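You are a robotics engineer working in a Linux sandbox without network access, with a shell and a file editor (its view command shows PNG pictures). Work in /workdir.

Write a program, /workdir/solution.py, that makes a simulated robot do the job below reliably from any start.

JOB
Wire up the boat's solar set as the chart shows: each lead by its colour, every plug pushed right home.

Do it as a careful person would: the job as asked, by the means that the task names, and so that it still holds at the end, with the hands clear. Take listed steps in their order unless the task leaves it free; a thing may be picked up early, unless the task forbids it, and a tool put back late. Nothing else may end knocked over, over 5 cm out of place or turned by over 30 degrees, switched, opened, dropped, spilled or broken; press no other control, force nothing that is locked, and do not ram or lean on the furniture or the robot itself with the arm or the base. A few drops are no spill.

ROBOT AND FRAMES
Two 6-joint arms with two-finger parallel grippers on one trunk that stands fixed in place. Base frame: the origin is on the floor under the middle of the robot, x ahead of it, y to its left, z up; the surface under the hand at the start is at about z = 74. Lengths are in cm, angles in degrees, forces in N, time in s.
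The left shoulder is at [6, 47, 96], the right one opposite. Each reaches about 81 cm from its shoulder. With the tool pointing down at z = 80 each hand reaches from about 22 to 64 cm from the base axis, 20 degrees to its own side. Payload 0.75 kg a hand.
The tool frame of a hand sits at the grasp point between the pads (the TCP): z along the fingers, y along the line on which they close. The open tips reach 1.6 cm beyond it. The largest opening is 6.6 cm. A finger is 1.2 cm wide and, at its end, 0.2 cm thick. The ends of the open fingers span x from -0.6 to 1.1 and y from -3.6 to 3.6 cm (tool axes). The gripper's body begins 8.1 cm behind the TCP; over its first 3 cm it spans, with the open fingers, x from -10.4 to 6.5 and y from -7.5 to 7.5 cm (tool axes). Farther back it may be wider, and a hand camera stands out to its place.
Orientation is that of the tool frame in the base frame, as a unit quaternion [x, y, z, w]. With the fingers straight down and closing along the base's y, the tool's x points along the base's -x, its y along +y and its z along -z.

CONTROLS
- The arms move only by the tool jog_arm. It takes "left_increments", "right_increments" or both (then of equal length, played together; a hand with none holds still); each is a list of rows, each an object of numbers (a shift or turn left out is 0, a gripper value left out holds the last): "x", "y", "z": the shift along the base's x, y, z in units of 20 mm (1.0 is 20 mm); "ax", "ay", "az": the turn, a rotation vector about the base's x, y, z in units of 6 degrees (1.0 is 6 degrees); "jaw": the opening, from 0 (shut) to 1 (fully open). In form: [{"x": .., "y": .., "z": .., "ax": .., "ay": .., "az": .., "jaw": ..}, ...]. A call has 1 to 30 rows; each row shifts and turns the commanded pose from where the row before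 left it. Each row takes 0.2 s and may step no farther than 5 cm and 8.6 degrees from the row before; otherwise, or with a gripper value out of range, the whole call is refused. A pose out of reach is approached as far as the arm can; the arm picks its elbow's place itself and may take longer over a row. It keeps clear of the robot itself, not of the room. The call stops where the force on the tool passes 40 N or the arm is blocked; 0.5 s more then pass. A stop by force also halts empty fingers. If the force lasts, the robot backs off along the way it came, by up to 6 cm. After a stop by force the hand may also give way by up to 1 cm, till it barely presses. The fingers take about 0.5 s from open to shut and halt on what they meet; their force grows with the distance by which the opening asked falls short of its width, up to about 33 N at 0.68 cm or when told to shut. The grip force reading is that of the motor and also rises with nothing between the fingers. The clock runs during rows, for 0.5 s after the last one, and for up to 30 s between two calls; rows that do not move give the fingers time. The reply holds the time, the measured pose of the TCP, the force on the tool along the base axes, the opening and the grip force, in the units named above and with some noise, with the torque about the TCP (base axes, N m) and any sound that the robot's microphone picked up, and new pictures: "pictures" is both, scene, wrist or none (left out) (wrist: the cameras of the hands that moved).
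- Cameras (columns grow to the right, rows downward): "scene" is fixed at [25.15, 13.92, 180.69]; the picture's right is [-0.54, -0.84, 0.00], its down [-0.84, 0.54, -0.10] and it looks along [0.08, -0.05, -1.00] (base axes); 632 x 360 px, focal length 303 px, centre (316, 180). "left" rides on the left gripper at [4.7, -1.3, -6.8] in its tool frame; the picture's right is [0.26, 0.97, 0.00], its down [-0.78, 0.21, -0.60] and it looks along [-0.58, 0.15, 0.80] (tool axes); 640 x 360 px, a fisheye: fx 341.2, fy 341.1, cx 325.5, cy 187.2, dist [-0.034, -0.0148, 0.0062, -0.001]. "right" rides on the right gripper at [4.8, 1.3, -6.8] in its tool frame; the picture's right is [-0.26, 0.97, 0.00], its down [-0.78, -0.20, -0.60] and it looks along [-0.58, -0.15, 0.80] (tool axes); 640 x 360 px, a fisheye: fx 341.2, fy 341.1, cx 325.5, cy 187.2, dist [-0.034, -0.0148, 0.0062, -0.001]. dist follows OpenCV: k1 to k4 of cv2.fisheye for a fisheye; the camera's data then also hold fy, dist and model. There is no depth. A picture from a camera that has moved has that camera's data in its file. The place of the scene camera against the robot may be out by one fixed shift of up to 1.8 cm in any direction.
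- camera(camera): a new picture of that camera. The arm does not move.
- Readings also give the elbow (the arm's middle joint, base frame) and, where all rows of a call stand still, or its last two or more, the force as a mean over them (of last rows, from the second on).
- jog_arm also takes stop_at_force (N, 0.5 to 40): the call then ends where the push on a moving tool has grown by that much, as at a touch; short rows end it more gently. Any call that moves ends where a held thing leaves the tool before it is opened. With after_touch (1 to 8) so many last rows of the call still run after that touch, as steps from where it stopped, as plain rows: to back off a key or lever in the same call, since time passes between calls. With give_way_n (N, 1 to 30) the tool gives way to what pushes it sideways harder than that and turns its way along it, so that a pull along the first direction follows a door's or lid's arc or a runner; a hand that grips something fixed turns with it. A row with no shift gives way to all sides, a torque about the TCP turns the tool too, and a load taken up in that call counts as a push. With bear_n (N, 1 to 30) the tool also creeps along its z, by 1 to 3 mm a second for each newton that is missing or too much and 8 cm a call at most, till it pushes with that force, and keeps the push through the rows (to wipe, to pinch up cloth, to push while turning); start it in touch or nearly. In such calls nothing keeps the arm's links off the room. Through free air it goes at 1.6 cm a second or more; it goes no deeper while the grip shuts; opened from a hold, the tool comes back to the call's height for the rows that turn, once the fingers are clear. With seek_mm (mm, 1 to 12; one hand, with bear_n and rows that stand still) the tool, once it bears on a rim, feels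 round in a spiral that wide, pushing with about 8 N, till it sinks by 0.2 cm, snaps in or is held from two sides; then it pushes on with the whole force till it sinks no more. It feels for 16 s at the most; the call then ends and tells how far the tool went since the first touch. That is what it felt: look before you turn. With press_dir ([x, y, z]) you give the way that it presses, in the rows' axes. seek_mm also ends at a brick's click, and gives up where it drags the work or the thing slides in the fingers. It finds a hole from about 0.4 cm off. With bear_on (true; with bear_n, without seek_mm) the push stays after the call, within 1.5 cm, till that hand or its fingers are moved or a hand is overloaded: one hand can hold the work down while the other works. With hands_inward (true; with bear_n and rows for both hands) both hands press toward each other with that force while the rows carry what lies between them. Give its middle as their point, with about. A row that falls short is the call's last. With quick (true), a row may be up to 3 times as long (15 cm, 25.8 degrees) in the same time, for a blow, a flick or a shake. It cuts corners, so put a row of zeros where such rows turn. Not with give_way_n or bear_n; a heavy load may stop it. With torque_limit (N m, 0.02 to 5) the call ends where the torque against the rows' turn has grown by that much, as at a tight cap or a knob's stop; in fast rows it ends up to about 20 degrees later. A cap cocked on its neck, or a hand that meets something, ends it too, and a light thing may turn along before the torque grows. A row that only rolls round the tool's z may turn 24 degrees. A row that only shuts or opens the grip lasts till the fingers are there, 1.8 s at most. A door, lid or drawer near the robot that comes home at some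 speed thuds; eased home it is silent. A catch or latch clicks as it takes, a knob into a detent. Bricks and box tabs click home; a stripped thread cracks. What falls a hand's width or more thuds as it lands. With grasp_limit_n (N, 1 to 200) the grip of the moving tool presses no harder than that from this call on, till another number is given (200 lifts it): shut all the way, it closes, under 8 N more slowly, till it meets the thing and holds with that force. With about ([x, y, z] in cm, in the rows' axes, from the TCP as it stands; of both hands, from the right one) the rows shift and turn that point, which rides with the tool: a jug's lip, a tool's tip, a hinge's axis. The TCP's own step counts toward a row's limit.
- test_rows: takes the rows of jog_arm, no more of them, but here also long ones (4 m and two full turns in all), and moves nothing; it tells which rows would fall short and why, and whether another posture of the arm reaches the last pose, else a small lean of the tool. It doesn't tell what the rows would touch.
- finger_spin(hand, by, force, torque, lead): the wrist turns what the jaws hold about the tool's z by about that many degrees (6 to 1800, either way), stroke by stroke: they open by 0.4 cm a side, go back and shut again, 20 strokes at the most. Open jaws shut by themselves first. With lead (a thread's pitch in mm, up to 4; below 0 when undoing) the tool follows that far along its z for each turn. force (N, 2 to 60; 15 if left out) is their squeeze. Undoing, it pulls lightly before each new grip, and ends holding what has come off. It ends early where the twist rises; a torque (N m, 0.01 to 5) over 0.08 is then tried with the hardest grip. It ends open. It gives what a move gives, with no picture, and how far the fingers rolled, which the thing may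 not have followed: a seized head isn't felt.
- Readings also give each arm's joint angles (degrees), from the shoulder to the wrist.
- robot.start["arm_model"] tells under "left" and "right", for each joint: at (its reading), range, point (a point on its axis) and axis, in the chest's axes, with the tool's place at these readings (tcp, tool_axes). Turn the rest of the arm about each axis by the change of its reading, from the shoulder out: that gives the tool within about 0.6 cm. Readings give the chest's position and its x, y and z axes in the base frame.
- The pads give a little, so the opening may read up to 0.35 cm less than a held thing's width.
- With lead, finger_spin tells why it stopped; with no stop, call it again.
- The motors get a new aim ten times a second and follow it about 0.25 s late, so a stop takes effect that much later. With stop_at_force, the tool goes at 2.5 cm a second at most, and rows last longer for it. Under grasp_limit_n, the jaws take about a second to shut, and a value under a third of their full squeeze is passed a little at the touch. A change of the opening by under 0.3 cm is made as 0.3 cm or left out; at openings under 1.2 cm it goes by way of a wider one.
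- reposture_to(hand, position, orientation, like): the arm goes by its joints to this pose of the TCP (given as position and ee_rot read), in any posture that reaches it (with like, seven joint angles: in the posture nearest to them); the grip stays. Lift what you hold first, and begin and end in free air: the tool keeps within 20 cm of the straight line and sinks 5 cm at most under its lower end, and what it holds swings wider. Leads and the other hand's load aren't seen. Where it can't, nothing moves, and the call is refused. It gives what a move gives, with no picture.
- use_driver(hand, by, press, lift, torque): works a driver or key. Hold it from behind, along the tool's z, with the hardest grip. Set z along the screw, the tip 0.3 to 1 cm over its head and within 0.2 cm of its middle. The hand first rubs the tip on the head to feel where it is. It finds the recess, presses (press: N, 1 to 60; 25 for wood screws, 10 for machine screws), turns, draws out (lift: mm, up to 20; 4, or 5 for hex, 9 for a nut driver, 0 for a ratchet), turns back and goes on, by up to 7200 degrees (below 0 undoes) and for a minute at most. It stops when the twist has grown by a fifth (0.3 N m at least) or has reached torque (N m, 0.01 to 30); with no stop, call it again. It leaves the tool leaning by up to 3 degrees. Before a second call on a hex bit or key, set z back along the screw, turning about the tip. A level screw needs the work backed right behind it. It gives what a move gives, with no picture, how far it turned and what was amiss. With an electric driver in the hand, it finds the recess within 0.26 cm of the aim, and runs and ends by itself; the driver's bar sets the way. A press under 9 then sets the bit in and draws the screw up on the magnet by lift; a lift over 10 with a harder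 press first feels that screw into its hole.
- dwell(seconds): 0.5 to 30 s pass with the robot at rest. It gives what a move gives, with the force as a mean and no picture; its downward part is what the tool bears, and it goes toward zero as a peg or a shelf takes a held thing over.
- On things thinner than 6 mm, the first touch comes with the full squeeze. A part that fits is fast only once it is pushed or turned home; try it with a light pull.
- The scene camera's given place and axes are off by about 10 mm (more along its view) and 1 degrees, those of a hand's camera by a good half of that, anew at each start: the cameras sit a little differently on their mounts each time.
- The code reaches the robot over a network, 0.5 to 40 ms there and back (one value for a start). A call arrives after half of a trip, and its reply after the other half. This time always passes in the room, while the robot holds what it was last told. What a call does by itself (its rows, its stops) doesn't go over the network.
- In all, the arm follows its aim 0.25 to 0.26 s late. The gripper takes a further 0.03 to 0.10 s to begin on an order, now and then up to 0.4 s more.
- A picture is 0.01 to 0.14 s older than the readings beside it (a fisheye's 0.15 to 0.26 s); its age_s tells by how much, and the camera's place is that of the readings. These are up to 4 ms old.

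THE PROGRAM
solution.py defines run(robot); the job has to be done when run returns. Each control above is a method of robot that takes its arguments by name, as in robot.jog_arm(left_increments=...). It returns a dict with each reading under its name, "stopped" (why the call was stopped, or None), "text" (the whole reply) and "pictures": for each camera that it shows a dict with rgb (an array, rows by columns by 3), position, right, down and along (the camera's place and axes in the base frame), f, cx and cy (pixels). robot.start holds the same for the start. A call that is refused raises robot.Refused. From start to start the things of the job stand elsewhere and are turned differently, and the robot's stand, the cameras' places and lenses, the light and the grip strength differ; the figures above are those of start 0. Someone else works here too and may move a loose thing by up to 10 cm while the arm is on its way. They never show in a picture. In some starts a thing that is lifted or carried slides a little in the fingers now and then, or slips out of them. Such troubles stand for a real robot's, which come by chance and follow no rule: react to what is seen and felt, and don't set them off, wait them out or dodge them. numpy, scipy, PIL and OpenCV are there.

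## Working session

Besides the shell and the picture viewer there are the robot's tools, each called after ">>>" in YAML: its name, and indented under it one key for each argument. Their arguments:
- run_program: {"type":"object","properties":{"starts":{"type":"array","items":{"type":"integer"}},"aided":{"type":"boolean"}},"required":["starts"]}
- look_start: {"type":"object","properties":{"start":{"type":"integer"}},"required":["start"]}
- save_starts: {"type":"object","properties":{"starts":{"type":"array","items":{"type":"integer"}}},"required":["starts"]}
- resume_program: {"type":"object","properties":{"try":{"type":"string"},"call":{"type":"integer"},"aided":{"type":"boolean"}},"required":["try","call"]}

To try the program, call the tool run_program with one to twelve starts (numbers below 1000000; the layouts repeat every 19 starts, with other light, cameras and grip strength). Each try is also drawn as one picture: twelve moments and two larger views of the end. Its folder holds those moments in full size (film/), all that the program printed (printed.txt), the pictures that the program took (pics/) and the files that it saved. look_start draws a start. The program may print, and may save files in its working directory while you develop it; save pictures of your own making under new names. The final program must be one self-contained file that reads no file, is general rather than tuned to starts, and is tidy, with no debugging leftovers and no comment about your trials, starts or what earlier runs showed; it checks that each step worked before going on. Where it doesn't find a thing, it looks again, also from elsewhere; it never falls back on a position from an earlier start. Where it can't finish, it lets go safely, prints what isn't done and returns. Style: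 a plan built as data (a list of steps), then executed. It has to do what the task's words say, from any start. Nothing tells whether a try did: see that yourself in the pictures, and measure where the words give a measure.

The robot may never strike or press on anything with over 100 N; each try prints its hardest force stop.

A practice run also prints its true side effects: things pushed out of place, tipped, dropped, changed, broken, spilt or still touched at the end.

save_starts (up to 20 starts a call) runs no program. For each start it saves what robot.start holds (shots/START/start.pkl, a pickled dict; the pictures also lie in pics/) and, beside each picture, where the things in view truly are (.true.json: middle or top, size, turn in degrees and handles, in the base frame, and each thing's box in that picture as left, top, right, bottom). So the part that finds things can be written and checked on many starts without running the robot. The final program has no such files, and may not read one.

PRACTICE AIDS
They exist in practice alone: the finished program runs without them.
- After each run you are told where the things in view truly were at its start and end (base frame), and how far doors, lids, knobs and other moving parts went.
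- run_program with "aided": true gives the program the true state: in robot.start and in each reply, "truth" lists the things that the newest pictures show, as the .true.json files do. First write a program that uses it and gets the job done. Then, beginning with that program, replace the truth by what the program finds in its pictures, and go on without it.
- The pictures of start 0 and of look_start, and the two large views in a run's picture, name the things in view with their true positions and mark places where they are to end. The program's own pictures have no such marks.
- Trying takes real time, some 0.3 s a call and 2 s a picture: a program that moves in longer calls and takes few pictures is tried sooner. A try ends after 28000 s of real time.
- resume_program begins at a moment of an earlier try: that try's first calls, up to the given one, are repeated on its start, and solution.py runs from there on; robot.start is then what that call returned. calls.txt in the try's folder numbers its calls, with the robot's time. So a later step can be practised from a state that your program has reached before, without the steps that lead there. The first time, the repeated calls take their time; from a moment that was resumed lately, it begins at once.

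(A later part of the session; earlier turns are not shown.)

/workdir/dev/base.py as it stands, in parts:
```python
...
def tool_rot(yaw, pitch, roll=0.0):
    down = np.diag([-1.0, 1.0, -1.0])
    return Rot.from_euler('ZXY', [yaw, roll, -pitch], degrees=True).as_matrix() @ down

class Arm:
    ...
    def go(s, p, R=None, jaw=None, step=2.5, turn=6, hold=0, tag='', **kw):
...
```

>>> run_program:
  starts: [0]
  aided: true

```text
start 0: the program ran to its end; ended at 28 s after 14 calls; force stops 0; side effects: none; picture: runs/003_start0/film.png
truly, at the start (base frame, cm): yellow lead middle [26.1, 40.9, 74.3]; yellow plug middle [38.1, 40.8, 74.7], turned -108.0 degrees; yellow plug middle [35.9, 34.0, 74.7], turned -108.0 degrees; red lead middle [31.8, 22.5, 74.3]; red plug middle [42.2, 28.5, 74.7], turned -77.0 degrees; red plug middle [43.8, 21.5, 74.7], turned -77.0 degrees; green lead middle [30.8, 1.1, 74.4]; green plug middle [42.0, 6.2, 74.7], turned -82.0 degrees; green plug middle [42.3, -1.0, 74.7], turned -82.0 degrees; blue lead middle [29.3, -10.9, 74.5]; blue plug middle [39.8, -6.0, 74.7], turned -84.0 degrees; blue plug middle [41.4, -12.9, 74.7], turned -83.0 degrees; grey lead middle [24.9, -25.9, 74.3]; grey plug middle [36.6, -20.4, 74.7], turned -81.0 degrees; grey plug middle [37.8, -27.5, 74.7], turned -81.0 degrees
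truly, at the end (base frame, cm): yellow lead middle [26.1, 40.9, 74.3]; yellow plug middle [38.1, 40.8, 74.7], turned -108.0 degrees; yellow plug middle [35.9, 34.0, 74.7], turned -108.0 degrees; red lead middle [31.8, 22.5, 74.3]; red plug middle [42.2, 28.5, 74.7], turned -77.0 degrees; red plug middle [43.8, 21.5, 74.7], turned -77.0 degrees; green lead middle [30.8, 1.1, 74.4]; green plug middle [42.0, 6.2, 74.7], turned -82.0 degrees; green plug middle [42.3, -1.0, 74.7], turned -82.0 degrees; blue lead middle [29.3, -10.9, 74.5]; blue plug middle [39.8, -6.0, 74.7], turned -84.0 degrees; blue plug middle [41.4, -12.9, 74.7], turned -83.0 degrees; grey lead middle [24.9, -25.9, 74.3]; grey plug middle [36.6, -20.4, 74.7], turned -81.0 degrees; grey plug middle [37.8, -27.5, 74.7], turned -81.0 degrees; wiring chart middle [80.1, 15.0, 87.3], turned -86.0 degrees
/workdir/runs/003_start0 ['Refused', 'start']
 right t=3.5 cmd [ 30. -40. 100.] err [0.   0.15 0.7 ] [0.6 0.2 0.2] f [3.1 1.9 0.9] op 6.59 0.0 None wall 2.5
 left t=5.5 cmd [38. 30. 95.] err [-0.03  0.19  0.39] [-0.2 -0.5  0.3] f [0.7 0.7 2.7] op 6.59 0.1 None wall 3.6
time: 5.5
left_position: [37.97, 30.19, 95.39]
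left_ee_rot: [-0.003, 1.0, -0.002, 0.004]
left_force: [0.7, 0.7, 2.7]
left_mean force: [0.6, 0.4, 1.19]
left_torque: [0.06, 0.02, -0.09]
left_opening: 6.59
left_grip_force: 0.1
left_joint angles: [27.8, 3.4, 0.0, 106.5, 0.0, 69.6, 28.0]
left_elbow: [12.82, 43.39, 125.59]
right_position: [29.98, -39.85, 100.68]
right_ee_rot: [-0.002, 1.0, 0.005, -0.002]
right_force: [2.8, 1.1, 0.8]
right_mean force: [2.73, 1.19, 1.07]
right_torque: [-0.04, 0.03, -0.04]
right_opening: 6.59
right_grip_force: 0.0
right_joint angles: [16.0, -19.6, 0.0, 120.4, 0.7, 79.3, 15.7]
right_elbow: [1.7, -48.19, 126.29]
left joints allow a turn about the tool's z of: [200.0, -140.0]
chest position: [-0.01, -0.0, 96.01]
chest axes: [[1.0, 0.0, 0.0], [0.0, 1.0, 0.0], [0.0, 0.0, 1.0]]
 left t=7.6 cmd [42. 25. 84.] err [-0.55  0.41 -0.16] [0.2 0.3 0.3] f [-3.2  3.   0.8] op 6.59 0.0 None wall 3.6
 left t=9.3 cmd [42. 25. 84.] err [-0.2   0.38 -0.49] [0.7 0.3 0. ] f [ 4.1 -1.9 -1.9] op 6.59 0.1 None wall 3.5
 left t=10.8 cmd [46.  25.  79.5] err [-0.64  0.24 -0.09] [ 0.2 -0.  -0.1] f [-3.1  0.8  1.2] op 6.59 0.0 None wall 2.5
 left t=12.8 cmd [46.  14.  79.5] err [-0.43  0.64 -0.16] [ 0.7 -0.2 -0.2] f [-3.6  3.8  0.9] op 6.59 0.0 None wall 3.2
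 left t=14.5 cmd [46.  14.  79.5] err [-0.41  0.59 -0.15] [ 0.6 -0.  -0.1] f [-3.5  3.5  1.6] op 1.63 0.0 None wall 2.7
 left t=16.2 cmd [46.  14.  79.5] err [-0.4   0.49 -0.16] [ 0.2 -0.1 -0.1] f [-2.1  1.9  0.4] op 0.0 24.9 None wall 2.5
look  wall 1.4
taken dict_keys(['stopped', 'text', 'taken', 'truth', 'pictures'])
 left t=18.4 cmd [42. 14. 86.] err [ 0.02  0.57 -0.93] [0.9 0.4 0.2] f [ 3.3 -3.1 -1.8] op 6.59 0.1 None wall 3.1
 left t=21.5 cmd [ 35.  35. 100.] err [-0.27 -0.02 -0.27] [0.3 0.5 0.3] f [ 1.6 -1.  -1.4] op 6.59 0.0 None wall 2.1
 right t=24.6 cmd [ 40. -20.  88.] err [-0.61 -0.62  0.17] [-0.   0.1  0.2] f [-1.8 -2.8  1.3] op 6.59 0.1 None wall 4.0
 right t=26.4 cmd [ 45. -20.  80.] err [-0.89 -0.14  0.09] [0.  0.2 0.6] f [-2.7 -2.1  1.9] op 6.59 0.1 None wall 2.5
 right t=28.3 cmd [45. -8. 80.] err [-0.47 -0.66 -0.05] [-0.2 -0.   0.4] f [-3.4 -4.3  1.3] op 6.59 0.1 None wall 2.6
```

```bash
cd /workdir; ls runs/003_start0 runs/003_start0/pics; cat > dev/mont.py <<'EOF'
import sys,cv2,numpy as np
def mont(ims, cols, out, labels=None):
    h=max(i.shape[0] for i in ims); w=max(i.shape[1] for i in ims)
    rows=(len(ims)+cols-1)//cols
    M=np.zeros((rows*h,cols*w,3),np.uint8)
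    for k,i in enumerate(ims):
        i=np.ascontiguousarray(i)
        if i.ndim==2: i=cv2.cvtColor(i,cv2.COLOR_GRAY2BGR)
        if labels: cv2.putText(i,str(labels[k]),(4,16),0,0.5,(0,255,255),1)
        M[k//cols*h:k//cols*h+i.shape[0],k%cols*w:k%cols*w+i.shape[1]]=i
    cv2.imwrite(out,M)
if __name__=='__main__':
    cols=int(sys.argv[1]); sc=float(sys.argv[2]); fs=sys.argv[3:]
    ims=[]
    for f in fs:
        im=cv2.imread(f)
        if 'scene' not in f and 'film' not in f: im=im[::-1,::-1]
        ims.append(cv2.resize(im,None,fx=sc,fy=sc,interpolation=cv2.INTER_CUBIC if sc>=1 else cv2.INTER_AREA))
    mont(ims,cols,'/workdir/v/m.png',[f.split('/')[-1] for f in fs])
EOF
python3 dev/mont.py 3 1 runs/003_start0/pics/00[2-9]_left.png runs/003_start0/pics/01*.png
```

```text
runs/003_start0:
calls.txt
film
film.png
log.pkl
pics
printed.txt
solution.py

runs/003_start0/pics:
000_left.json
000_left.png
000_right.json
000_right.png
000_scene.json
000_scene.png
002_left.json
002_left.png
002_scene.json
002_scene.png
003_left.json
003_left.png
004_left.json
004_left.png
005_left.json
005_left.png
007_left.json
007_left.png
008_left.json
008_left.png
009_left.json
009_left.png
011_left.json
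011_left.png
012_left.json
012_left.png
015_right.json
015_right.png
016_right.json
016_right.png
017_right.json
017_right.png
```

View /workdir/v/m.png

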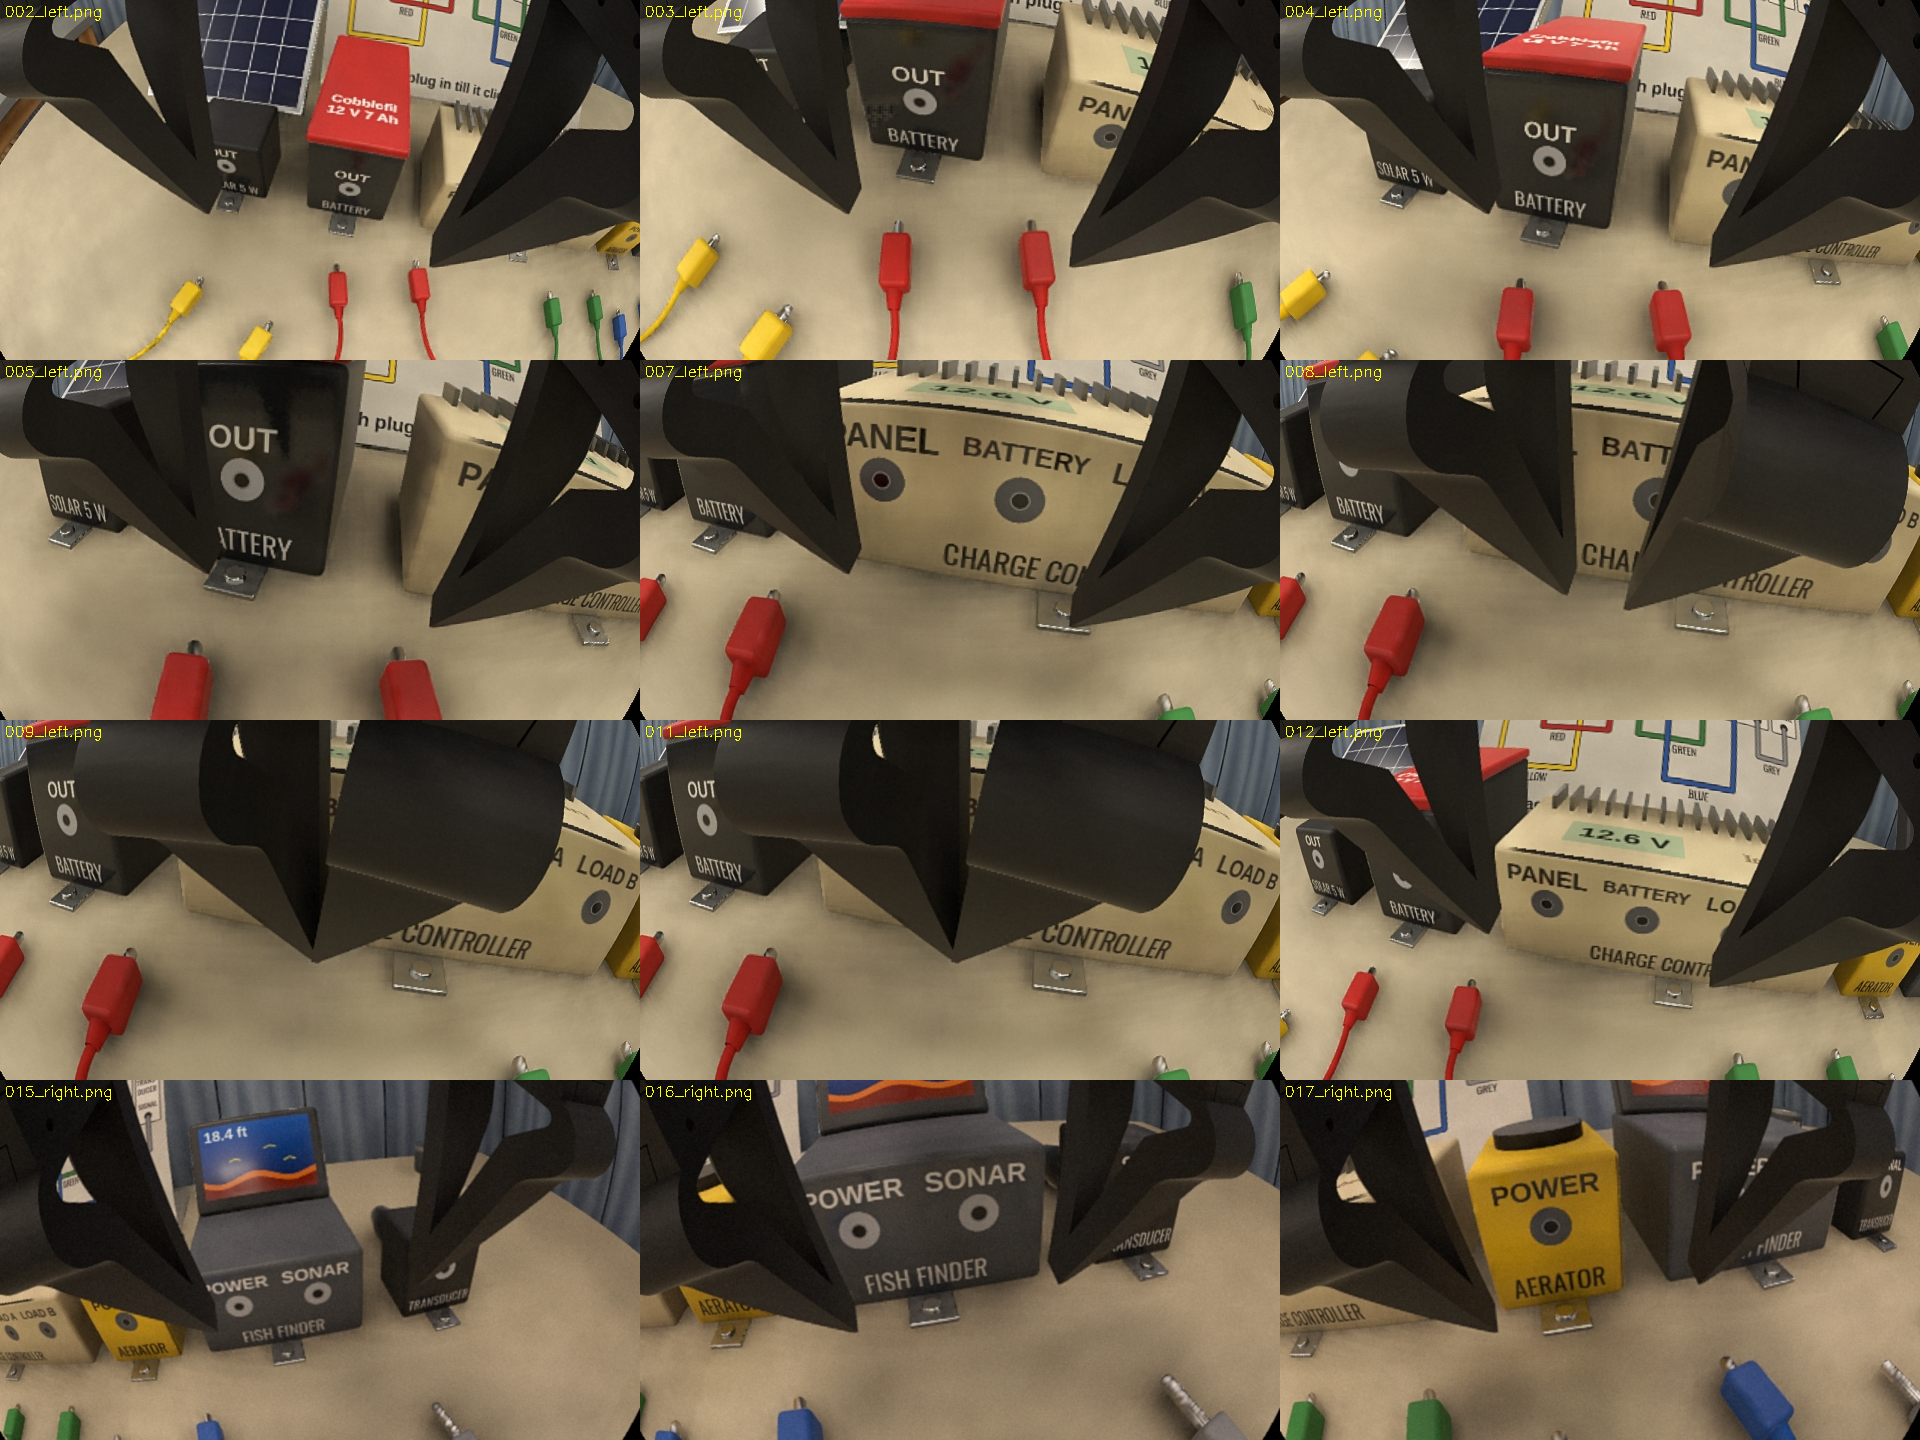

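```bash
cd /workdir; python3 -c "
import cv2,sys
sys.path.insert(0,'dev')
from mont import mont
def c(f,x,y,w=120,h=120,s=4):
    im=cv2.imread('runs/003_start0/pics/'+f+'.png')[::-1,::-1]
    return cv2.resize(im[y:y+h,x:x+w],None,fx=s,fy=s,interpolation=cv2.INTER_CUBIC)
mont([c('003_left',195,205),c('007_left',60,220),c('007_left',320,80),c('007_left',180,60),c('005_left',180,60),c('016_right',280,70),c('016_right',500,240),c('017_right',210,90)],4,'v/m.png')
"; cat runs/003_start0/calls.txt | head -5 | cut -c1-400; python3 -c "
import pickle
l=pickle.load(open('/workdir/runs/003_start0/log.pkl','rb'))
print(l[2]['r'].keys()); print(l[2]['r']['truth'])"
```

```text
1 3.5 s jog_arm
2 5.5 s jog_arm
3 7.6 s jog_arm
4 9.3 s jog_arm
5 10.8 s jog_arm
dict_keys(['stopped', 'text', 'time', 'left_position', 'left_ee_rot', 'left_force', 'left_mean force', 'left_torque', 'left_opening', 'left_grip_force', 'left_joint angles', 'left_elbow', 'right_position', 'right_ee_rot', 'right_force', 'right_mean force', 'right_torque', 'right_opening', 'right_grip_force', 'right_joint angles', 'right_elbow', "left joints allow a turn about the tool's z of", 'chest position', 'chest axes', 'truth', 'pictures'])
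[{'name': 'yellow lead', 'centre': [26.1, 40.9, 74.3], 'corners': [[35.9, 41.5, 74.7], [22.9, 47.0, 74.2], [19.8, 37.7, 74.2], [33.8, 34.7, 74.7]], 'top_z': 74.7}, {'name': 'yellow plug', 'centre': [38.1, 40.8, 74.7], 'size': [1.5, 1.5, 5.0], 'yaw': -108.0, 'tilt': 90, 'foot_top_z': [74.0, 75.5]}, {'name': 'yellow plug', 'centre': [35.9, 34.0, 74.7], 'size': [1.5, 1.5, 5.0], 'yaw': -108.0, 'tilt': 90, 'foot_top_z': [74.0, 75.5]}, {'name': 'red lead', 'centre': [31.8, 22.5, 74.3], 'corners': [[41.6, 21.0, 74.7], [39.9, 28.0, 74.7], [26.8, 27.2, 74.2], [26.4, 17.8, 74.2]], 'top_z': 74.7}, {'name': 'red plug', 'centre': [42.2, 28.5, 74.7], 'size': [1.5, 1.5, 5.0], 'yaw': -77.0, 'tilt': 90, 'foot_top_z': [74.0, 75.5]}, {'name': 'red plug', 'centre': [43.8, 21.5, 74.7], 'size': [1.5, 1.5, 5.0], 'yaw': -77.0, 'tilt': 90, 'foot_top_z': [74.0, 75.5]}, {'name': 'green lead', 'centre': [30.8, 1.1, 74.4], 'corners': [[40.0, -1.3, 74.7], [39.7, 5.9, 74.7], [24.8, 4.2, 74.2], [25.7, -3.6, 74.2]], 'top_z': 74.7}, {'name': 'green plug', 'centre': [42.0, 6.2, 74.7], 'size': [1.5, 1.5, 5.0], 'yaw': -82.0, 'tilt': 90, 'foot_top_z': [74.0, 75.5]}, {'name': 'green plug', 'centre': [42.3, -1.0, 74.7], 'size': [1.5, 1.5, 5.0], 'yaw': -82.0, 'tilt': 90, 'foot_top_z': [74.0, 75.5]}, {'name': 'blue lead', 'centre': [29.3, -10.9, 74.5], 'corners': [[39.1, -13.2, 74.7], [37.5, -6.3, 74.7], [23.3, -7.8, 74.8], [25.8, -16.6, 74.2]], 'top_z': 74.9}, {'name': 'blue plug', 'centre': [39.8, -6.0, 74.7], 'size': [1.5, 1.5, 5.0], 'yaw': -84.0, 'tilt': 90, 'foot_top_z': [74.0, 75.5]}, {'name': 'blue plug', 'centre': [41.4, -12.9, 74.7], 'size': [1.5, 1.5, 5.0], 'yaw': -83.0, 'tilt': 90, 'foot_top_z': [74.0, 75.5]}, {'name': 'grey lead', 'centre': [24.9, -25.9, 74.3], 'corners': [[34.5, -28.0, 74.7], [33.4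, -20.9, 74.7], [19.1, -22.4, 74.2], [20.8, -31.3, 74.2]], 'top_z': 74.7}, {'name': 'grey plug', 'centre': [36.6, -20.4, 74.7], 'size': [1.5, 1.5, 7.0], 'yaw': -81.0, 'tilt': 90, 'foot_top_z': [74.0, 75.5]}, {'name': 'grey plug', 'centre': [37.8, -27.5, 74.7], 'size': [1.5, 1.5, 7.0], 'yaw': -81.0, 'tilt': 90, 'foot_top_z': [74.0, 75.5]}, {'name': 'wiring chart', 'centre': [80.1, 15.0, 87.3], 'size': [42.0, 19.3, 26.5], 'yaw': -86.0, 'tilt': 0, 'foot_top_z': [74.0, 100.5]}]
```

View /workdir/v/m.png

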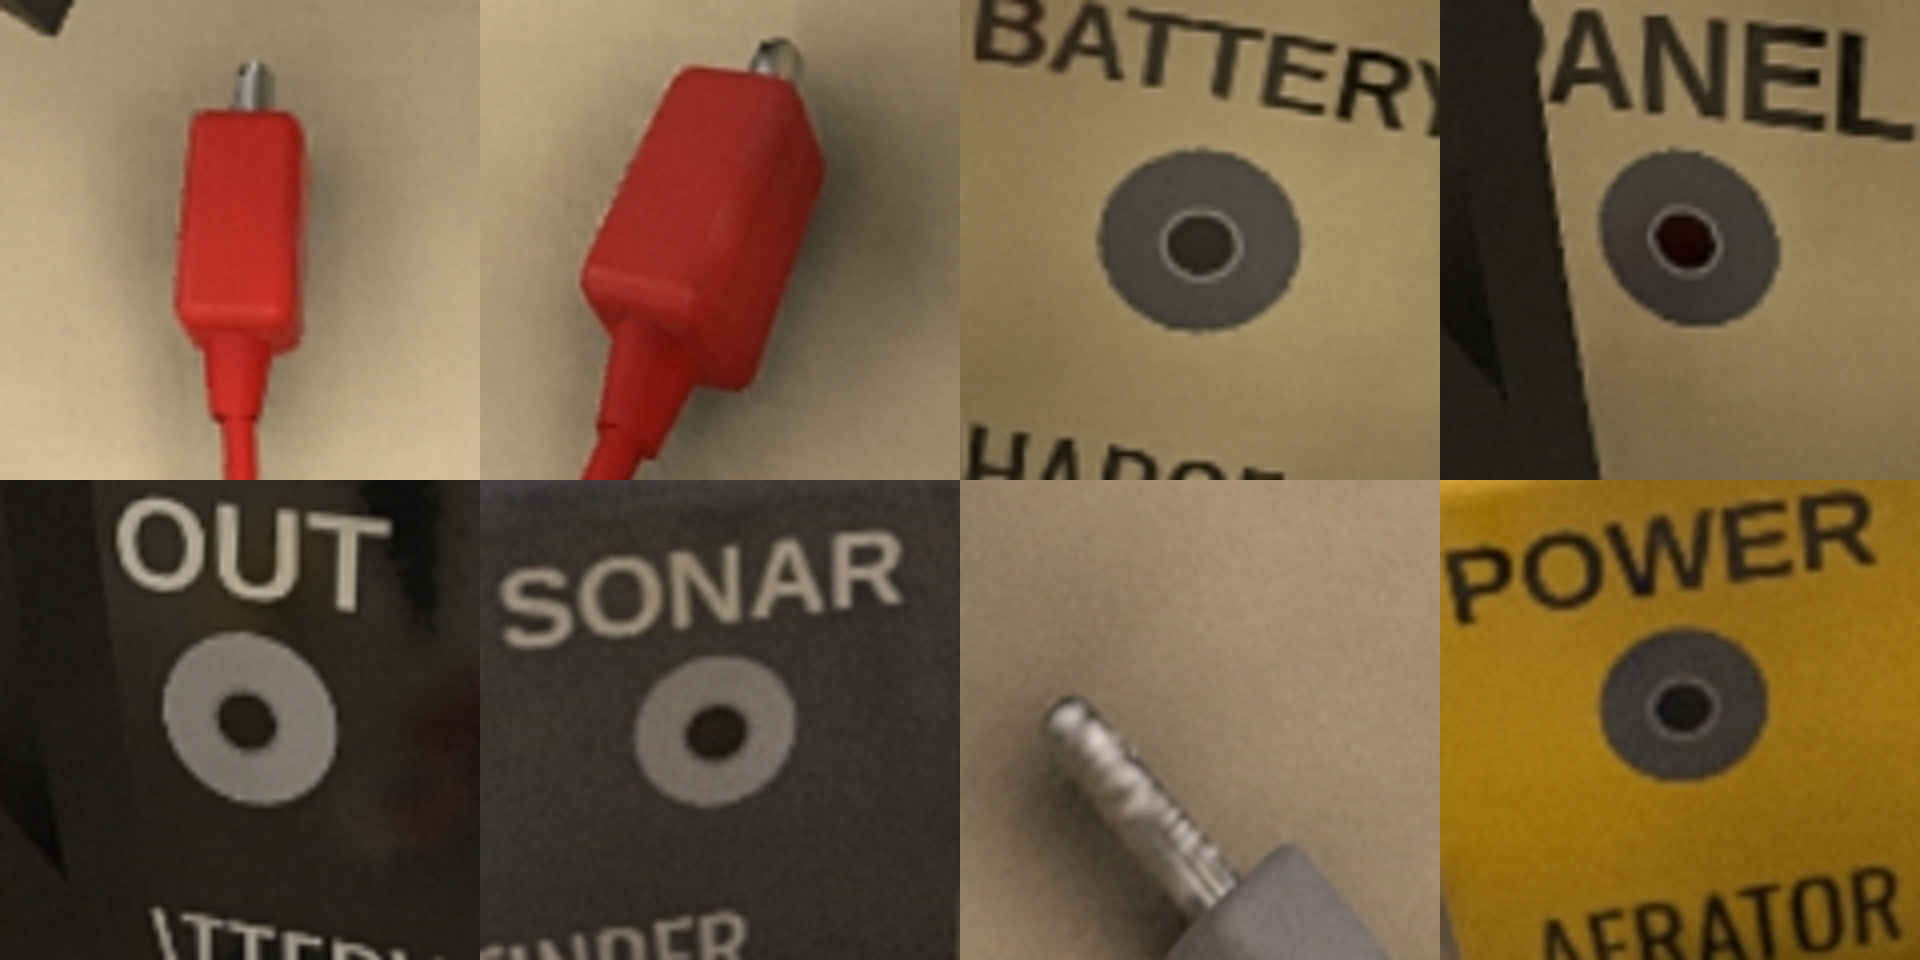

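```bash
cd /workdir; cat > solution.py <<'EOF'
import sys, os, pickle
sys.path.insert(0, '/workdir/dev')
from base import *
def run(robot):
    log = []
    L, R = Arm(robot, 'left', log), Arm(robot, 'right', log)
    R.go([25, -42, 100], tool_rot(0, 0), hold=2)
    k = dict(hold=3, pictures='wrist')
    for y in [40, 32, 24, 16, 8, 0]:
        L.go([41, y, 88], tool_rot(0, 15), **k)
    for y in [0, 6, 12, 18, 24, 30, 36]:
        L.go([45, y, 80.5], tool_rot(0, 15), **k)
    for y, yaw in [(38, -20), (30, -20), (22, 20), (14, 20), (8, -20)]:
        L.go([43, y, 82], tool_rot(yaw, 10), **k)
    for y in [10, 18, 26, 34]:
        L.go([38, y, 82], tool_rot(0, 25), **k)
    L.go([25, 42, 100], tool_rot(0, 0), hold=2)
    for y in [-34, -26, -18, -10, -2, 6]:
        R.go([41, y, 88], tool_rot(0, 15), **k)
    for y in [6, 0, -6, -12, -18, -24, -30]:
        R.go([45, y, 80.5], tool_rot(0, 15), **k)
    for y, yaw in [(-32, 20), (-24, 20), (-16, -20), (-8, -20), (-2, 20)]:
        R.go([43, y, 82], tool_rot(yaw, 10), **k)
    for y in [-2, -10, -18, -26]:
        R.go([38, y, 82], tool_rot(0, 25), **k)
    R.go([25, -42, 100], tool_rot(0, 0), hold=2, pictures='scene')
    pickle.dump(log, open('log.pkl', 'wb'))
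EOF
```

```text
(no output)
```

>>> run_program:
  starts: [0,9]
  aided: true

```text
start 0: the program ran to its end; ended at 95 s after 47 calls; force stops 0; side effects: none; picture: runs/004_start0/film.png
truly, at the start (base frame, cm): yellow lead middle [26.1, 40.9, 74.3]; yellow plug middle [38.1, 40.8, 74.7], turned -108.0 degrees; yellow plug middle [35.9, 34.0, 74.7], turned -108.0 degrees; red lead middle [31.8, 22.5, 74.3]; red plug middle [42.2, 28.5, 74.7], turned -77.0 degrees; red plug middle [43.8, 21.5, 74.7], turned -77.0 degrees; green lead middle [30.8, 1.1, 74.4]; green plug middle [42.0, 6.2, 74.7], turned -82.0 degrees; green plug middle [42.3, -1.0, 74.7], turned -82.0 degrees; blue lead middle [29.3, -10.9, 74.5]; blue plug middle [39.8, -6.0, 74.7], turned -84.0 degrees; blue plug middle [41.4, -12.9, 74.7], turned -83.0 degrees; grey lead middle [24.9, -25.9, 74.3]; grey plug middle [36.6, -20.4, 74.7], turned -81.0 degrees; grey plug middle [37.8, -27.5, 74.7], turned -81.0 degrees
truly, at the end (base frame, cm): yellow lead middle [26.1, 40.9, 74.3]; yellow plug middle [38.1, 40.8, 74.7], turned -108.0 degrees; yellow plug middle [35.9, 34.0, 74.7], turned -108.0 degrees; red lead middle [31.8, 22.5, 74.3]; red plug middle [42.2, 28.5, 74.7], turned -77.0 degrees; red plug middle [43.8, 21.5, 74.7], turned -77.0 degrees; green lead middle [30.8, 1.1, 74.4]; green plug middle [42.0, 6.2, 74.7], turned -82.0 degrees; green plug middle [42.3, -1.0, 74.7], turned -82.0 degrees; blue lead middle [29.3, -10.9, 74.5]; blue plug middle [39.8, -6.0, 74.7], turned -84.0 degrees; blue plug middle [41.4, -12.9, 74.7], turned -83.0 degrees; grey lead middle [24.9, -25.9, 74.3]; grey plug middle [36.6, -20.4, 74.7], turned -81.0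 degrees; grey plug middle [37.8, -27.5, 74.7], turned -81.0 degrees
cmd [ 41. -18.  88.] err [-0.43 -0.48  0.15] [0.1 0.3 0.2] f [-1.8 -3.4  0. ] op 6.59 0.0 None wall 2.7
 right t=59.0 cmd [ 41. -10.  88.] err [-0.34 -0.33 -0.07] [-0.   0.2  0.2] f [-3.7 -5.2  0.6] op 6.59 0.0 None wall 2.7
 right t=60.9 cmd [41. -2. 88.] err [-0.06 -0.44 -0.08] [-0.3 -0.1  0.3] f [-2.9 -5.6  0.2] op 6.59 0.1 None wall 2.9
 right t=62.2 cmd [41.  6. 88.] err [-0.05 -1.47 -0.41] [-0.2 -0.2  0.1] f [-2.5 -2.4  0.1] op 6.59 0.1 None wall 2.4
 right t=63.2 cmd [45.   6.  80.5] err [-2.86 -1.26  4.86] [ 0.6 -0.7  0.5] f [0.8 0.5 0.4] op 6.59 0.0 None wall 2.0
 right t=65.0 cmd [45.   0.  80.5] err [-3.14 -1.53  3.18] [-0.5  0.3  0.5] f [ 5.4  7.4 -1.9] op 6.59 0.1 None wall 2.8
 right t=66.7 cmd [45.  -6.  80.5] err [-3.12 -1.45  3.59] [-0.3  0.3  0.2] f [ 4.4  5.4 -0.5] op 6.59 0.1 None wall 2.8
 right t=68.4 cmd [ 45.  -12.   80.5] err [-3.16 -1.39  3.94] [0.1 0.3 0.1] f [ 3.8  5.3 -1.1] op 6.59 0.0 None wall 2.9
 right t=70.2 cmd [ 45.  -18.   80.5] err [-3.09 -1.34  4.37] [0.2 0.1 0.3] f [ 2.8  3.  -1.7] op 6.59 0.1 None wall 2.8
 right t=71.9 cmd [ 45.  -24.   80.5] err [-3.   -1.31  4.56] [0.5 0.1 0.3] f [ 3.7  2.6 -1.4] op 6.59 0.0 None wall 2.9
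 right t=73.6 cmd [ 45.  -30.   80.5] err [-2.91 -1.36  4.68] [0.8 0.1 0.2] f [ 3.5  3.2 -1.3] op 6.59 0.0 None wall 2.6
 right t=75.5 cmd [ 43. -32.  82.] err [-2.89 -1.17  4.83] [1.4 0.6 0.6] f [ 3.1  1.9 -1.9] op 6.59 0.1 None wall 2.8
 right t=77.5 cmd [ 43. -24.  82.] err [-3.19 -1.53  4.86] [1.3 0.4 0.3] f [-3.  -1.9  0.1] op 6.59 0.1 None wall 2.9
 right t=80.0 cmd [ 43. -16.  82.] err [-3.03 -1.78  4.84] [-0.  -0.6  0.6] f [-3.6 -3.2 -0.2] op 6.59 0.1 None wall 3.8
 right t=81.9 cmd [43. -8. 82.] err [-2.99 -1.88  4.66] [-0.3 -0.7  0.4] f [-3.7 -4.4 -0.1] op 6.59 0.0 None wall 2.7
 right t=84.4 cmd [43. -2. 82.] err [-2.77 -1.91  4.51] [ 0.2  0.1 -0.6] f [-4.2 -5.1 -0.3] op 6.59 0.1 None wall 3.6
 right t=86.6 cmd [38. -2. 82.] err [-2.71 -1.59  3.81] [-0.4 -0.2  0.6] f [ 2.4  5.6 -1.7] op 6.59 0.1 None wall 2.9
 right t=88.5 cmd [ 38. -10.  82.] err [-2.98 -1.44  4.3 ] [-0.1 -0.1  0.7] f [ 3.1  3.8 -1.4] op 6.59 0.1 None wall 3.0
 right t=90.4 cmd [ 38. -18.  82.] err [-2.92 -1.37  4.6 ] [ 0.4 -0.2  0.4] f [ 2.   3.6 -1.7] op 6.59 0.1 None wall 2.6
 right t=92.3 cmd [ 38. -26.  82.] err [-2.93 -1.31  5.05] [ 0.5 -0.3  0.7] f [ 2.3  2.3 -1.5] op 6.59 0.2 None wall 3.0
 right t=95.5 cmd [ 25. -42. 100.] err [-2.94 -1.27  5.12] [ 1.3 -0.1 -0.1] f [-0.5  0.6 -2.2] op 6.59 0.0 None wall 3.1

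start 9: the program ran to its end; ended at 96 s after 47 calls; force stops 0; side effects: none; picture: runs/004_start9/film.png
truly, at the start (base frame, cm): yellow lead middle [35.9, 44.3, 74.3]; yellow plug middle [47.9, 44.0, 74.7], turned -109.0 degrees; yellow plug middle [45.6, 37.2, 74.7], turned -109.0 degrees; red lead middle [34.9, 21.5, 74.3]; red plug middle [46.9, 22.4, 74.7], turned -103.0 degrees; red plug middle [45.2, 15.4, 74.7], turned -103.0 degrees; green lead middle [38.4, 3.5, 74.3]; green plug middle [50.2, 5.7, 74.7], turned -97.0 degrees; green plug middle [49.3, -1.4, 74.7], turned -97.0 degrees; blue lead middle [30.4, -7.0, 74.3]; blue plug middle [42.4, -6.2, 74.7], turned -103.0 degrees; blue plug middle [40.7, -13.2, 74.7], turned -103.0 degrees; grey lead middle [34.4, -22.4, 74.3]; grey plug middle [46.7, -26.5, 74.7], turned -125.0 degrees; grey plug middle [42.6, -32.4, 74.7], turned -125.0 degrees
truly, at the end (base frame, cm): yellow lead middle [35.9, 44.3, 74.3]; yellow plug middle [47.9, 44.0, 74.7], turned -109.0 degrees; yellow plug middle [45.6, 37.2, 74.7], turned -109.0 degrees; red lead middle [34.9, 21.5, 74.3]; red plug middle [46.9, 22.4, 74.7], turned -103.0 degrees; red plug middle [45.2, 15.4, 74.7], turned -103.0 degrees; green lead middle [38.4, 3.5, 74.3]; green plug middle [50.2, 5.7, 74.7], turned -97.0 degrees; green plug middle [49.3, -1.4, 74.7], turned -97.0 degrees; blue lead middle [30.4, -7.0, 74.3]; blue plug middle [42.4, -6.2, 74.7], turned -103.0 degrees; blue plug middle [40.7, -13.2, 74.7], turned -103.0 degrees; grey lead middle [34.4, -22.4, 74.3]; grey plug middle [46.7, -26.5, 74.7], turned -125.0 degrees; grey plug middle [42.6, -32.4, 74.7], turned -125.0 degrees
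3.0
 right t=57.7 cmd [ 41. -18.  88.] err [-0.15 -0.49  0.18] [0.3 0.2 0.2] f [-2.7 -3.7  1.1] op 6.6 0.1 None wall 3.0
 right t=59.6 cmd [ 41. -10.  88.] err [-0.2  -0.56  0.31] [0.1 0.1 0.2] f [-2.4 -3.8 -0.3] op 6.6 0.0 None wall 2.7
 right t=61.6 cmd [41. -2. 88.] err [ 0.06 -0.41  0.03] [-0.2 -0.1  0.3] f [-4.4 -6.5 -0.7] op 6.6 0.1 None wall 3.0
 right t=62.9 cmd [41.  6. 88.] err [-0.01 -1.57 -0.28] [-0.2 -0.1 -0.1] f [-2.6 -5.   0.3] op 6.6 0.0 None wall 2.4
 right t=63.9 cmd [45.   6.  80.5] err [-2.99 -1.52  4.35] [-0.2 -0.1  0.3] f [-0.6 -1.5  0.5] op 6.6 0.0 None wall 2.3
 right t=65.7 cmd [45.   0.  80.5] err [-3.11 -1.59  3.38] [-0.8  0.6  0.6] f [ 5.4  8.2 -1.2] op 6.6 0.0 None wall 2.6
 right t=67.4 cmd [45.  -6.  80.5] err [-3.05 -1.45  3.78] [-0.4  0.6  0.1] f [ 4.   5.8 -1.6] op 6.6 0.0 None wall 3.1
 right t=69.1 cmd [ 45.  -12.   80.5] err [-3.08 -1.34  4.13] [-0.1  0.6  0.1] f [ 3.3  4.  -1.7] op 6.6 0.0 None wall 2.9
 right t=70.9 cmd [ 45.  -18.   80.5] err [-2.87 -1.34  4.38] [-0.   0.4  0.2] f [ 4.   3.1 -1.4] op 6.6 0.1 None wall 2.6
 right t=72.6 cmd [ 45.  -24.   80.5] err [-3.   -1.23  4.51] [0.3 0.4 0.3] f [ 3.7  2.9 -2. ] op 6.6 0.1 None wall 2.9
 right t=74.3 cmd [ 45.  -30.   80.5] err [-2.97 -1.06  4.63] [0.8 0.3 0.4] f [ 2.9  1.9 -2.1] op 6.6 0.0 None wall 3.0
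 right t=76.3 cmd [ 43. -32.  82.] err [-2.81 -1.03  4.89] [1.1 0.8 0.2] f [ 3.9  2.2 -0.3] op 6.6 0.0 None wall 2.7
 right t=78.2 cmd [ 43. -24.  82.] err [-3.09 -1.84  4.89] [ 1.   0.6 -0. ] f [-3.5 -3.1  0.4] op 6.6 0.1 None wall 3.0
 right t=80.8 cmd [ 43. -16.  82.] err [-2.88 -1.8   4.85] [ 0.1 -0.5  0.3] f [-2.9 -4.1  0.6] op 6.6 0.0 None wall 3.4
 right t=82.7 cmd [43. -8. 82.] err [-2.87 -1.81  4.8 ] [-0.2 -0.6  0.3] f [-3.9 -6.2  0.3] op 6.6 0.0 None wall 3.0
 right t=85.2 cmd [43. -2. 82.] err [-2.74 -1.89  4.61] [ 0.4  0.6 -0.4] f [-3.9 -5.5 -0.5] op 6.6 0.1 None wall 3.7
 right t=87.4 cmd [38. -2. 82.] err [-2.57 -1.62  4.03] [-0.6  0.   0.6] f [ 2.   5.1 -1. ] op 6.6 0.1 None wall 2.8
 right t=89.3 cmd [ 38. -10.  82.] err [-3.09 -1.41  4.41] [-0.3  0.   0.9] f [ 2.3  4.8 -1.4] op 6.6 0.1 None wall 2.5
 right t=91.3 cmd [ 38. -18.  82.] err [-3.   -1.3   4.69] [0.1 0.  0.5] f [ 2.2  4.  -2. ] op 6.6 0.0 None wall 2.9
 right t=93.2 cmd [ 38. -26.  82.] err [-2.75 -1.1   5.06] [ 0.3 -0.1  0.8] f [ 2.6  3.7 -1.8] op 6.6 0.0 None wall 3.2
 right t=96.3 cmd [ 25. -42. 100.] err [-2.88 -1.27  5.  ] [1.  0.3 0.3] f [ 0.   0.3 -2.3] op 6.6 0.1 None wall 2.7
```

```bash
ls /workdir/runs
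```

```text
002_start3
003_start0
004_start0
004_start9
```

```bash
cd /workdir; python3 -c "
import pickle
l=pickle.load(open('/workdir/runs/004_start0/log.pkl','rb'))
for e in l[29:31]:
    print(e['cp']); print('\n'.join(x for x in e['r']['text'].split('\n') if not x.startswith('left') and 'truth' not in x)); print()
"; python3 dev/mont.py 5 0.6 $(ls runs/004_start9/pics/*_left.png | tail -n +2 | head -20)
```

```text
[41.  6. 88.]
time: 62.2
right_position: [40.95, 4.53, 87.59]
right_ee_rot: [-0.001, 0.991, -0.002, 0.132]
right_force: [-2.5, -2.4, 0.1]
right_torque: [0.04, -0.05, -0.03]
right_opening: 6.59
right_grip_force: 0.1
right_joint angles: [60.0, 66.9, 0.0, 14.2, -13.1, 91.3, 58.8]
right_elbow: [21.02, -21.09, 102.31]
right hand out of reach, approached as far as the arm can: row 4 (row 4: the arm is stretched; short by 1.1 cm and 0.0 degrees)
right joints allow a turn about the tool's z of: [110.0, -230.0]
chest position: [-0.01, -0.0, 96.01]
chest axes: [[1.0, 0.0, 0.0], [0.0, 1.0, 0.0], [0.0, 0.0, 1.0]]

[45.   6.  80.5]
time: 63.2
right_position: [42.14, 4.74, 85.36]
right_ee_rot: [-0.004, 0.991, 0.006, 0.137]
right_force: [0.8, 0.5, 0.4]
right_torque: [-0.05, -0.04, -0.04]
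right_opening: 6.59
right_grip_force: 0.0
right_joint angles: [59.1, 68.5, 0.0, 15.5, -13.0, 87.1, 58.3]
right_elbow: [21.38, -21.19, 101.4]
right hand out of reach, approached as far as the arm can: row 2 (row 2: joint 2 at its end (1 is at the shoulder); short by 1.1 cm and 0.0 degrees)
right joints allow a turn about the tool's z of: [110.0, -230.0]
chest position: [-0.01, -0.0, 96.01]
chest axes: [[1.0, 0.0, 0.0], [0.0, 1.0, 0.0], [0.0, 0.0, 1.0]]
```

View /workdir/v/m.png

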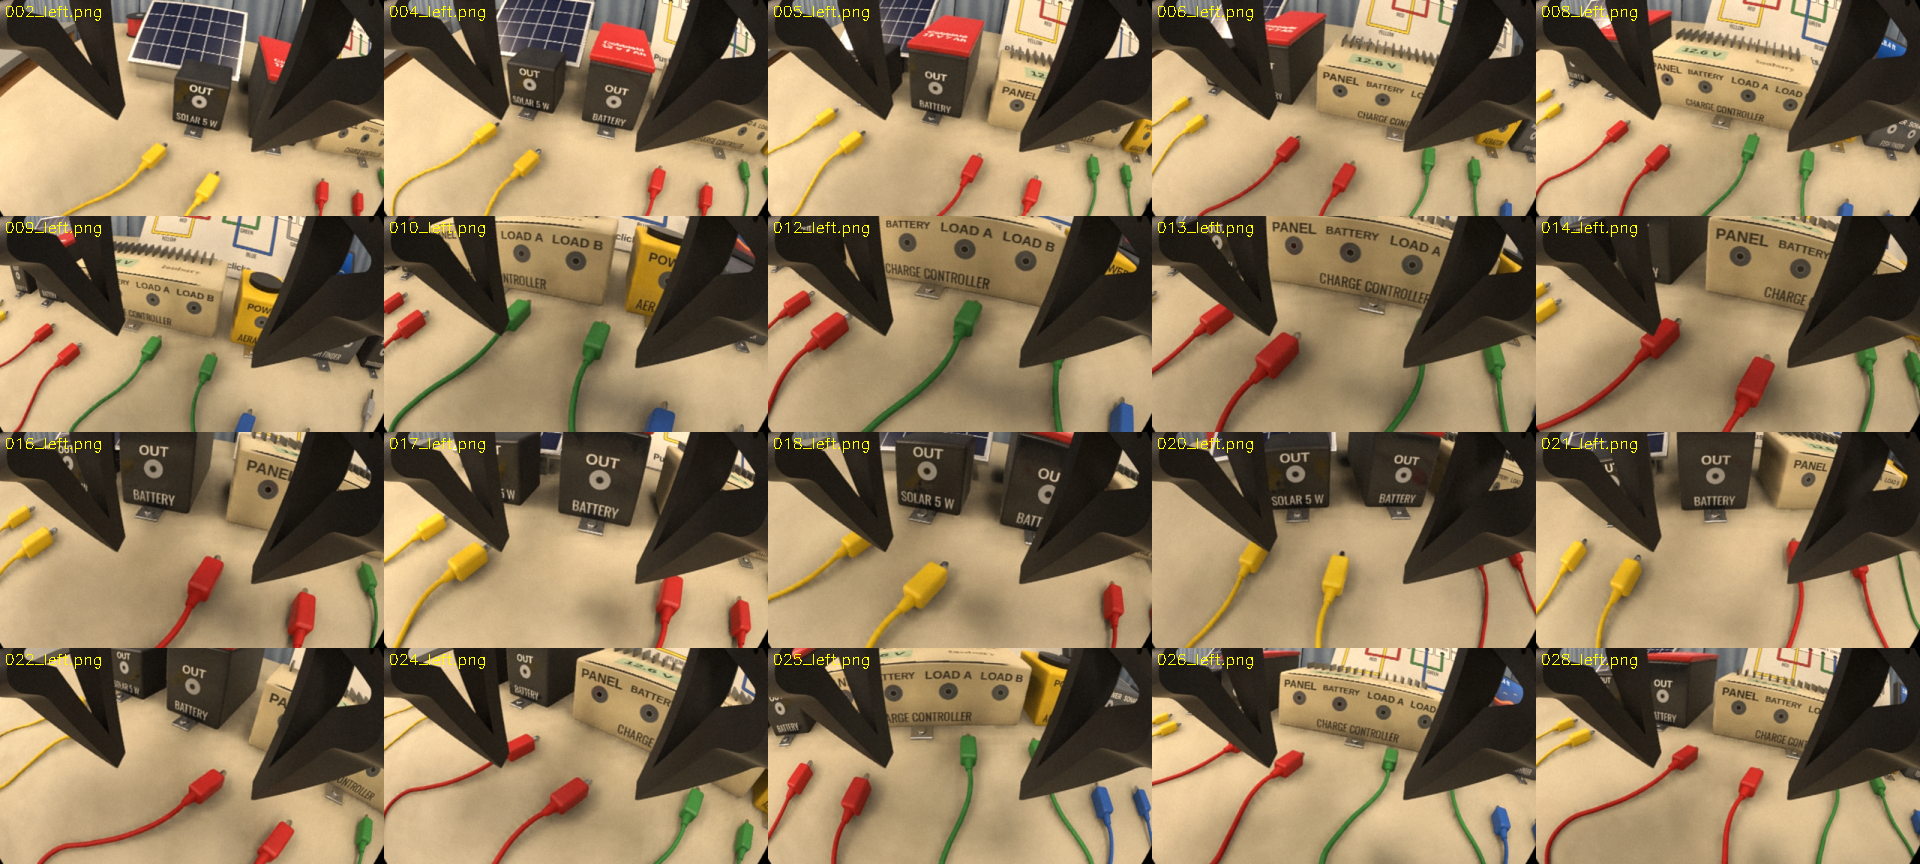

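```bash
cd /workdir; cat > dev/cam.py <<'EOF'
import numpy as np, cv2
from scipy.spatial.transform import Rotation as Rot
def rv(w): return Rot.from_rotvec(w).as_matrix()
class Cam:
    def __init__(s, pic):
        s.rgb = np.asarray(pic['rgb'])
        s.c = np.array(pic['position'], float)
        M = np.array([pic['right'], pic['down'], pic['along']], float).T
        u, _, vt = np.linalg.svd(M); s.R = u @ vt
        s.f = np.array([pic['f'], pic.get('fy', pic['f'])], float)
        s.pp = np.array([pic['cx'], pic['cy']], float)
        s.k = np.array(pic['dist'], float) if 'dist' in pic else None
    def pix(s, P):
        P = np.asarray(P, float)
        if s.k is None: return P[..., :2] / P[..., 2:] * s.f + s.pp
        r = np.hypot(P[..., 0], P[..., 1]) + 1e-12
        t = np.arctan2(r, P[..., 2]); t2 = t * t
        d = t * (1 + t2 * (s.k[0] + t2 * (s.k[1] + t2 * (s.k[2] + t2 * s.k[3]))))
        return P[..., :2] * (d / r)[..., None] * s.f + s.pp
    def ray(s, uv):
        m = (np.asarray(uv, float) - s.pp) / s.f
        if s.k is None:
            v = np.concatenate([m, np.ones_like(m[..., :1])], -1); return v / np.linalg.norm(v, axis=-1, keepdims=True)
        d = np.linalg.norm(m, axis=-1) + 1e-12; t = d.copy()
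        for _ in range(8):
            t2 = t * t; t = d / (1 + t2 * (s.k[0] + t2 * (s.k[1] + t2 * (s.k[2] + t2 * s.k[3]))))
        return np.concatenate([m * (np.sin(t) / d)[..., None], np.cos(t)[..., None]], -1)
    def proj(s, W): return s.pix((np.asarray(W, float) - s.c) @ s.R)
    def hit(s, uv, z):
        d = s.ray(uv) @ s.R.T
        return s.c + d * ((z - s.c[2]) / d[..., 2])[..., None]
EOF
cat > dev/sfm.py <<'EOF'
import sys,pickle,numpy as np,cv2,itertools
sys.path.insert(0,'/workdir/dev')
from cam import *
from scipy.optimize import least_squares
from scipy.sparse import lil_matrix
run=sys.argv[1]
log=[e for e in pickle.load(open(run+'/log.pkl','rb')) if e['side'] in e['r'].get('pictures',{})]
cams=[Cam(e['r']['pictures'][e['side']]) for e in log]
mask={}
for sd in ['left','right']:
    st=np.array([c.rgb.max(2) for c,e in zip(cams,log) if e['side']==sd]).astype(float)
    m=(np.percentile(st,85,axis=0)>85).astype(np.uint8)
    mask[sd]=cv2.erode(m,np.ones((13,13),np.uint8))
sift=cv2.SIFT_create(contrastThreshold=0.02)
F=[]
for c,e in zip(cams,log):
    g=cv2.resize(cv2.cvtColor(c.rgb,cv2.COLOR_RGB2GRAY),None,fx=2,fy=2,interpolation=cv2.INTER_CUBIC)
    kp,d=sift.detectAndCompute(g,cv2.resize(mask[e['side']],None,fx=2,fy=2))
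    uv=(np.array([k.pt for k in kp])-0.25+0.5)/2-0.5
    ok=np.array([k.size<30 for k in kp])
    F.append((uv[ok],d[ok]))
par={}
def find(a):
    while par.setdefault(a,a)!=a: a=par[a]
    return a
bf=cv2.BFMatcher()
for i,j in itertools.combinations(range(len(cams)),2):
    if np.linalg.norm(cams[i].c-cams[j].c)>16: continue
    ms=[m for m,n in bf.knnMatch(F[i][1],F[j][1],k=2) if m.distance<0.7*n.distance]
    if len(ms)<15: continue
    a=cams[i].ray(F[i][0][[m.queryIdx for m in ms]]); b=cams[j].ray(F[j][0][[m.trainIdx for m in ms]])
    # coarse gate with the read poses
    da=a@cams[i].R.T; db=b@cams[j].R.T; t=cams[j].c-cams[i].c
    n=np.cross(da,t); n/=np.linalg.norm(n,axis=1,keepdims=True)
    g=np.abs((n*db).sum(1))<0.12
    if g.sum()<12: continue
    E,inl=cv2.findEssentialMat((a[:,:2]/a[:,2:])[g],(b[:,:2]/b[:,2:])[g],np.eye(3),cv2.RANSAC,0.999,1.2/341)
    if inl is None or inl.sum()<12: continue
    for m,k in zip([m for m,x in zip(ms,g) if x],inl.ravel()):
        if k: par[find((i,m.queryIdx))]=find((j,m.trainIdx))
tr={}
for a in list(par): tr.setdefault(find(a),[]).append(a)
tracks=[t for t in tr.values() if len(t)>=3 and len({i for i,_ in t})==len(t)]
def tri(t):
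    A=np.zeros((3,3));b=np.zeros(3)
    for i,k in t:
        d=cams[i].R@cams[i].ray(F[i][0][k]); M=np.eye(3)-np.outer(d,d); A+=M;b+=M@cams[i].c
    return np.linalg.solve(A+1e-9*np.eye(3),b)
X=np.array([tri(t) for t in tracks])
ok=(X[:,0]>40)&(X[:,0]<95)&(X[:,2]>70)&(X[:,2]<105)
tracks=[t for t,o in zip(tracks,ok) if o]; X=X[ok]
print(len(cams),len(tracks))
pickle.dump(dict(tracks=[[(i,F[i][0][k]) for i,k in t] for t in tracks],X=X,mask=mask),open(run+'/tracks.pkl','wb'))
print(np.bincount([i for t in tracks for i,_ in t]))
EOF
time python3 dev/sfm.py runs/004_start0; python3 dev/sfm.py runs/004_start9
```

```text
44 1359
[ 46 116 144 181 233 178  29  82 147  96  76  70  47  54  94 103 114 101
 199 160 119  96  74 119 216 300 281 232 227 188 194 191 146 127  83  58
  89 195 199 207 203 240 183 149]
44 1283
[ 45  86 116 145 211 187  72 156 162 105  72  60  59  75  83  98 127 163
 170 180  91  90  76 144 237 279 193 214 172 168 196 219 152 131  93  70
 111 154 166 174 189 202 217 126]
real	0m12.839s
user	0m16.856s
sys	0m0.831s
```

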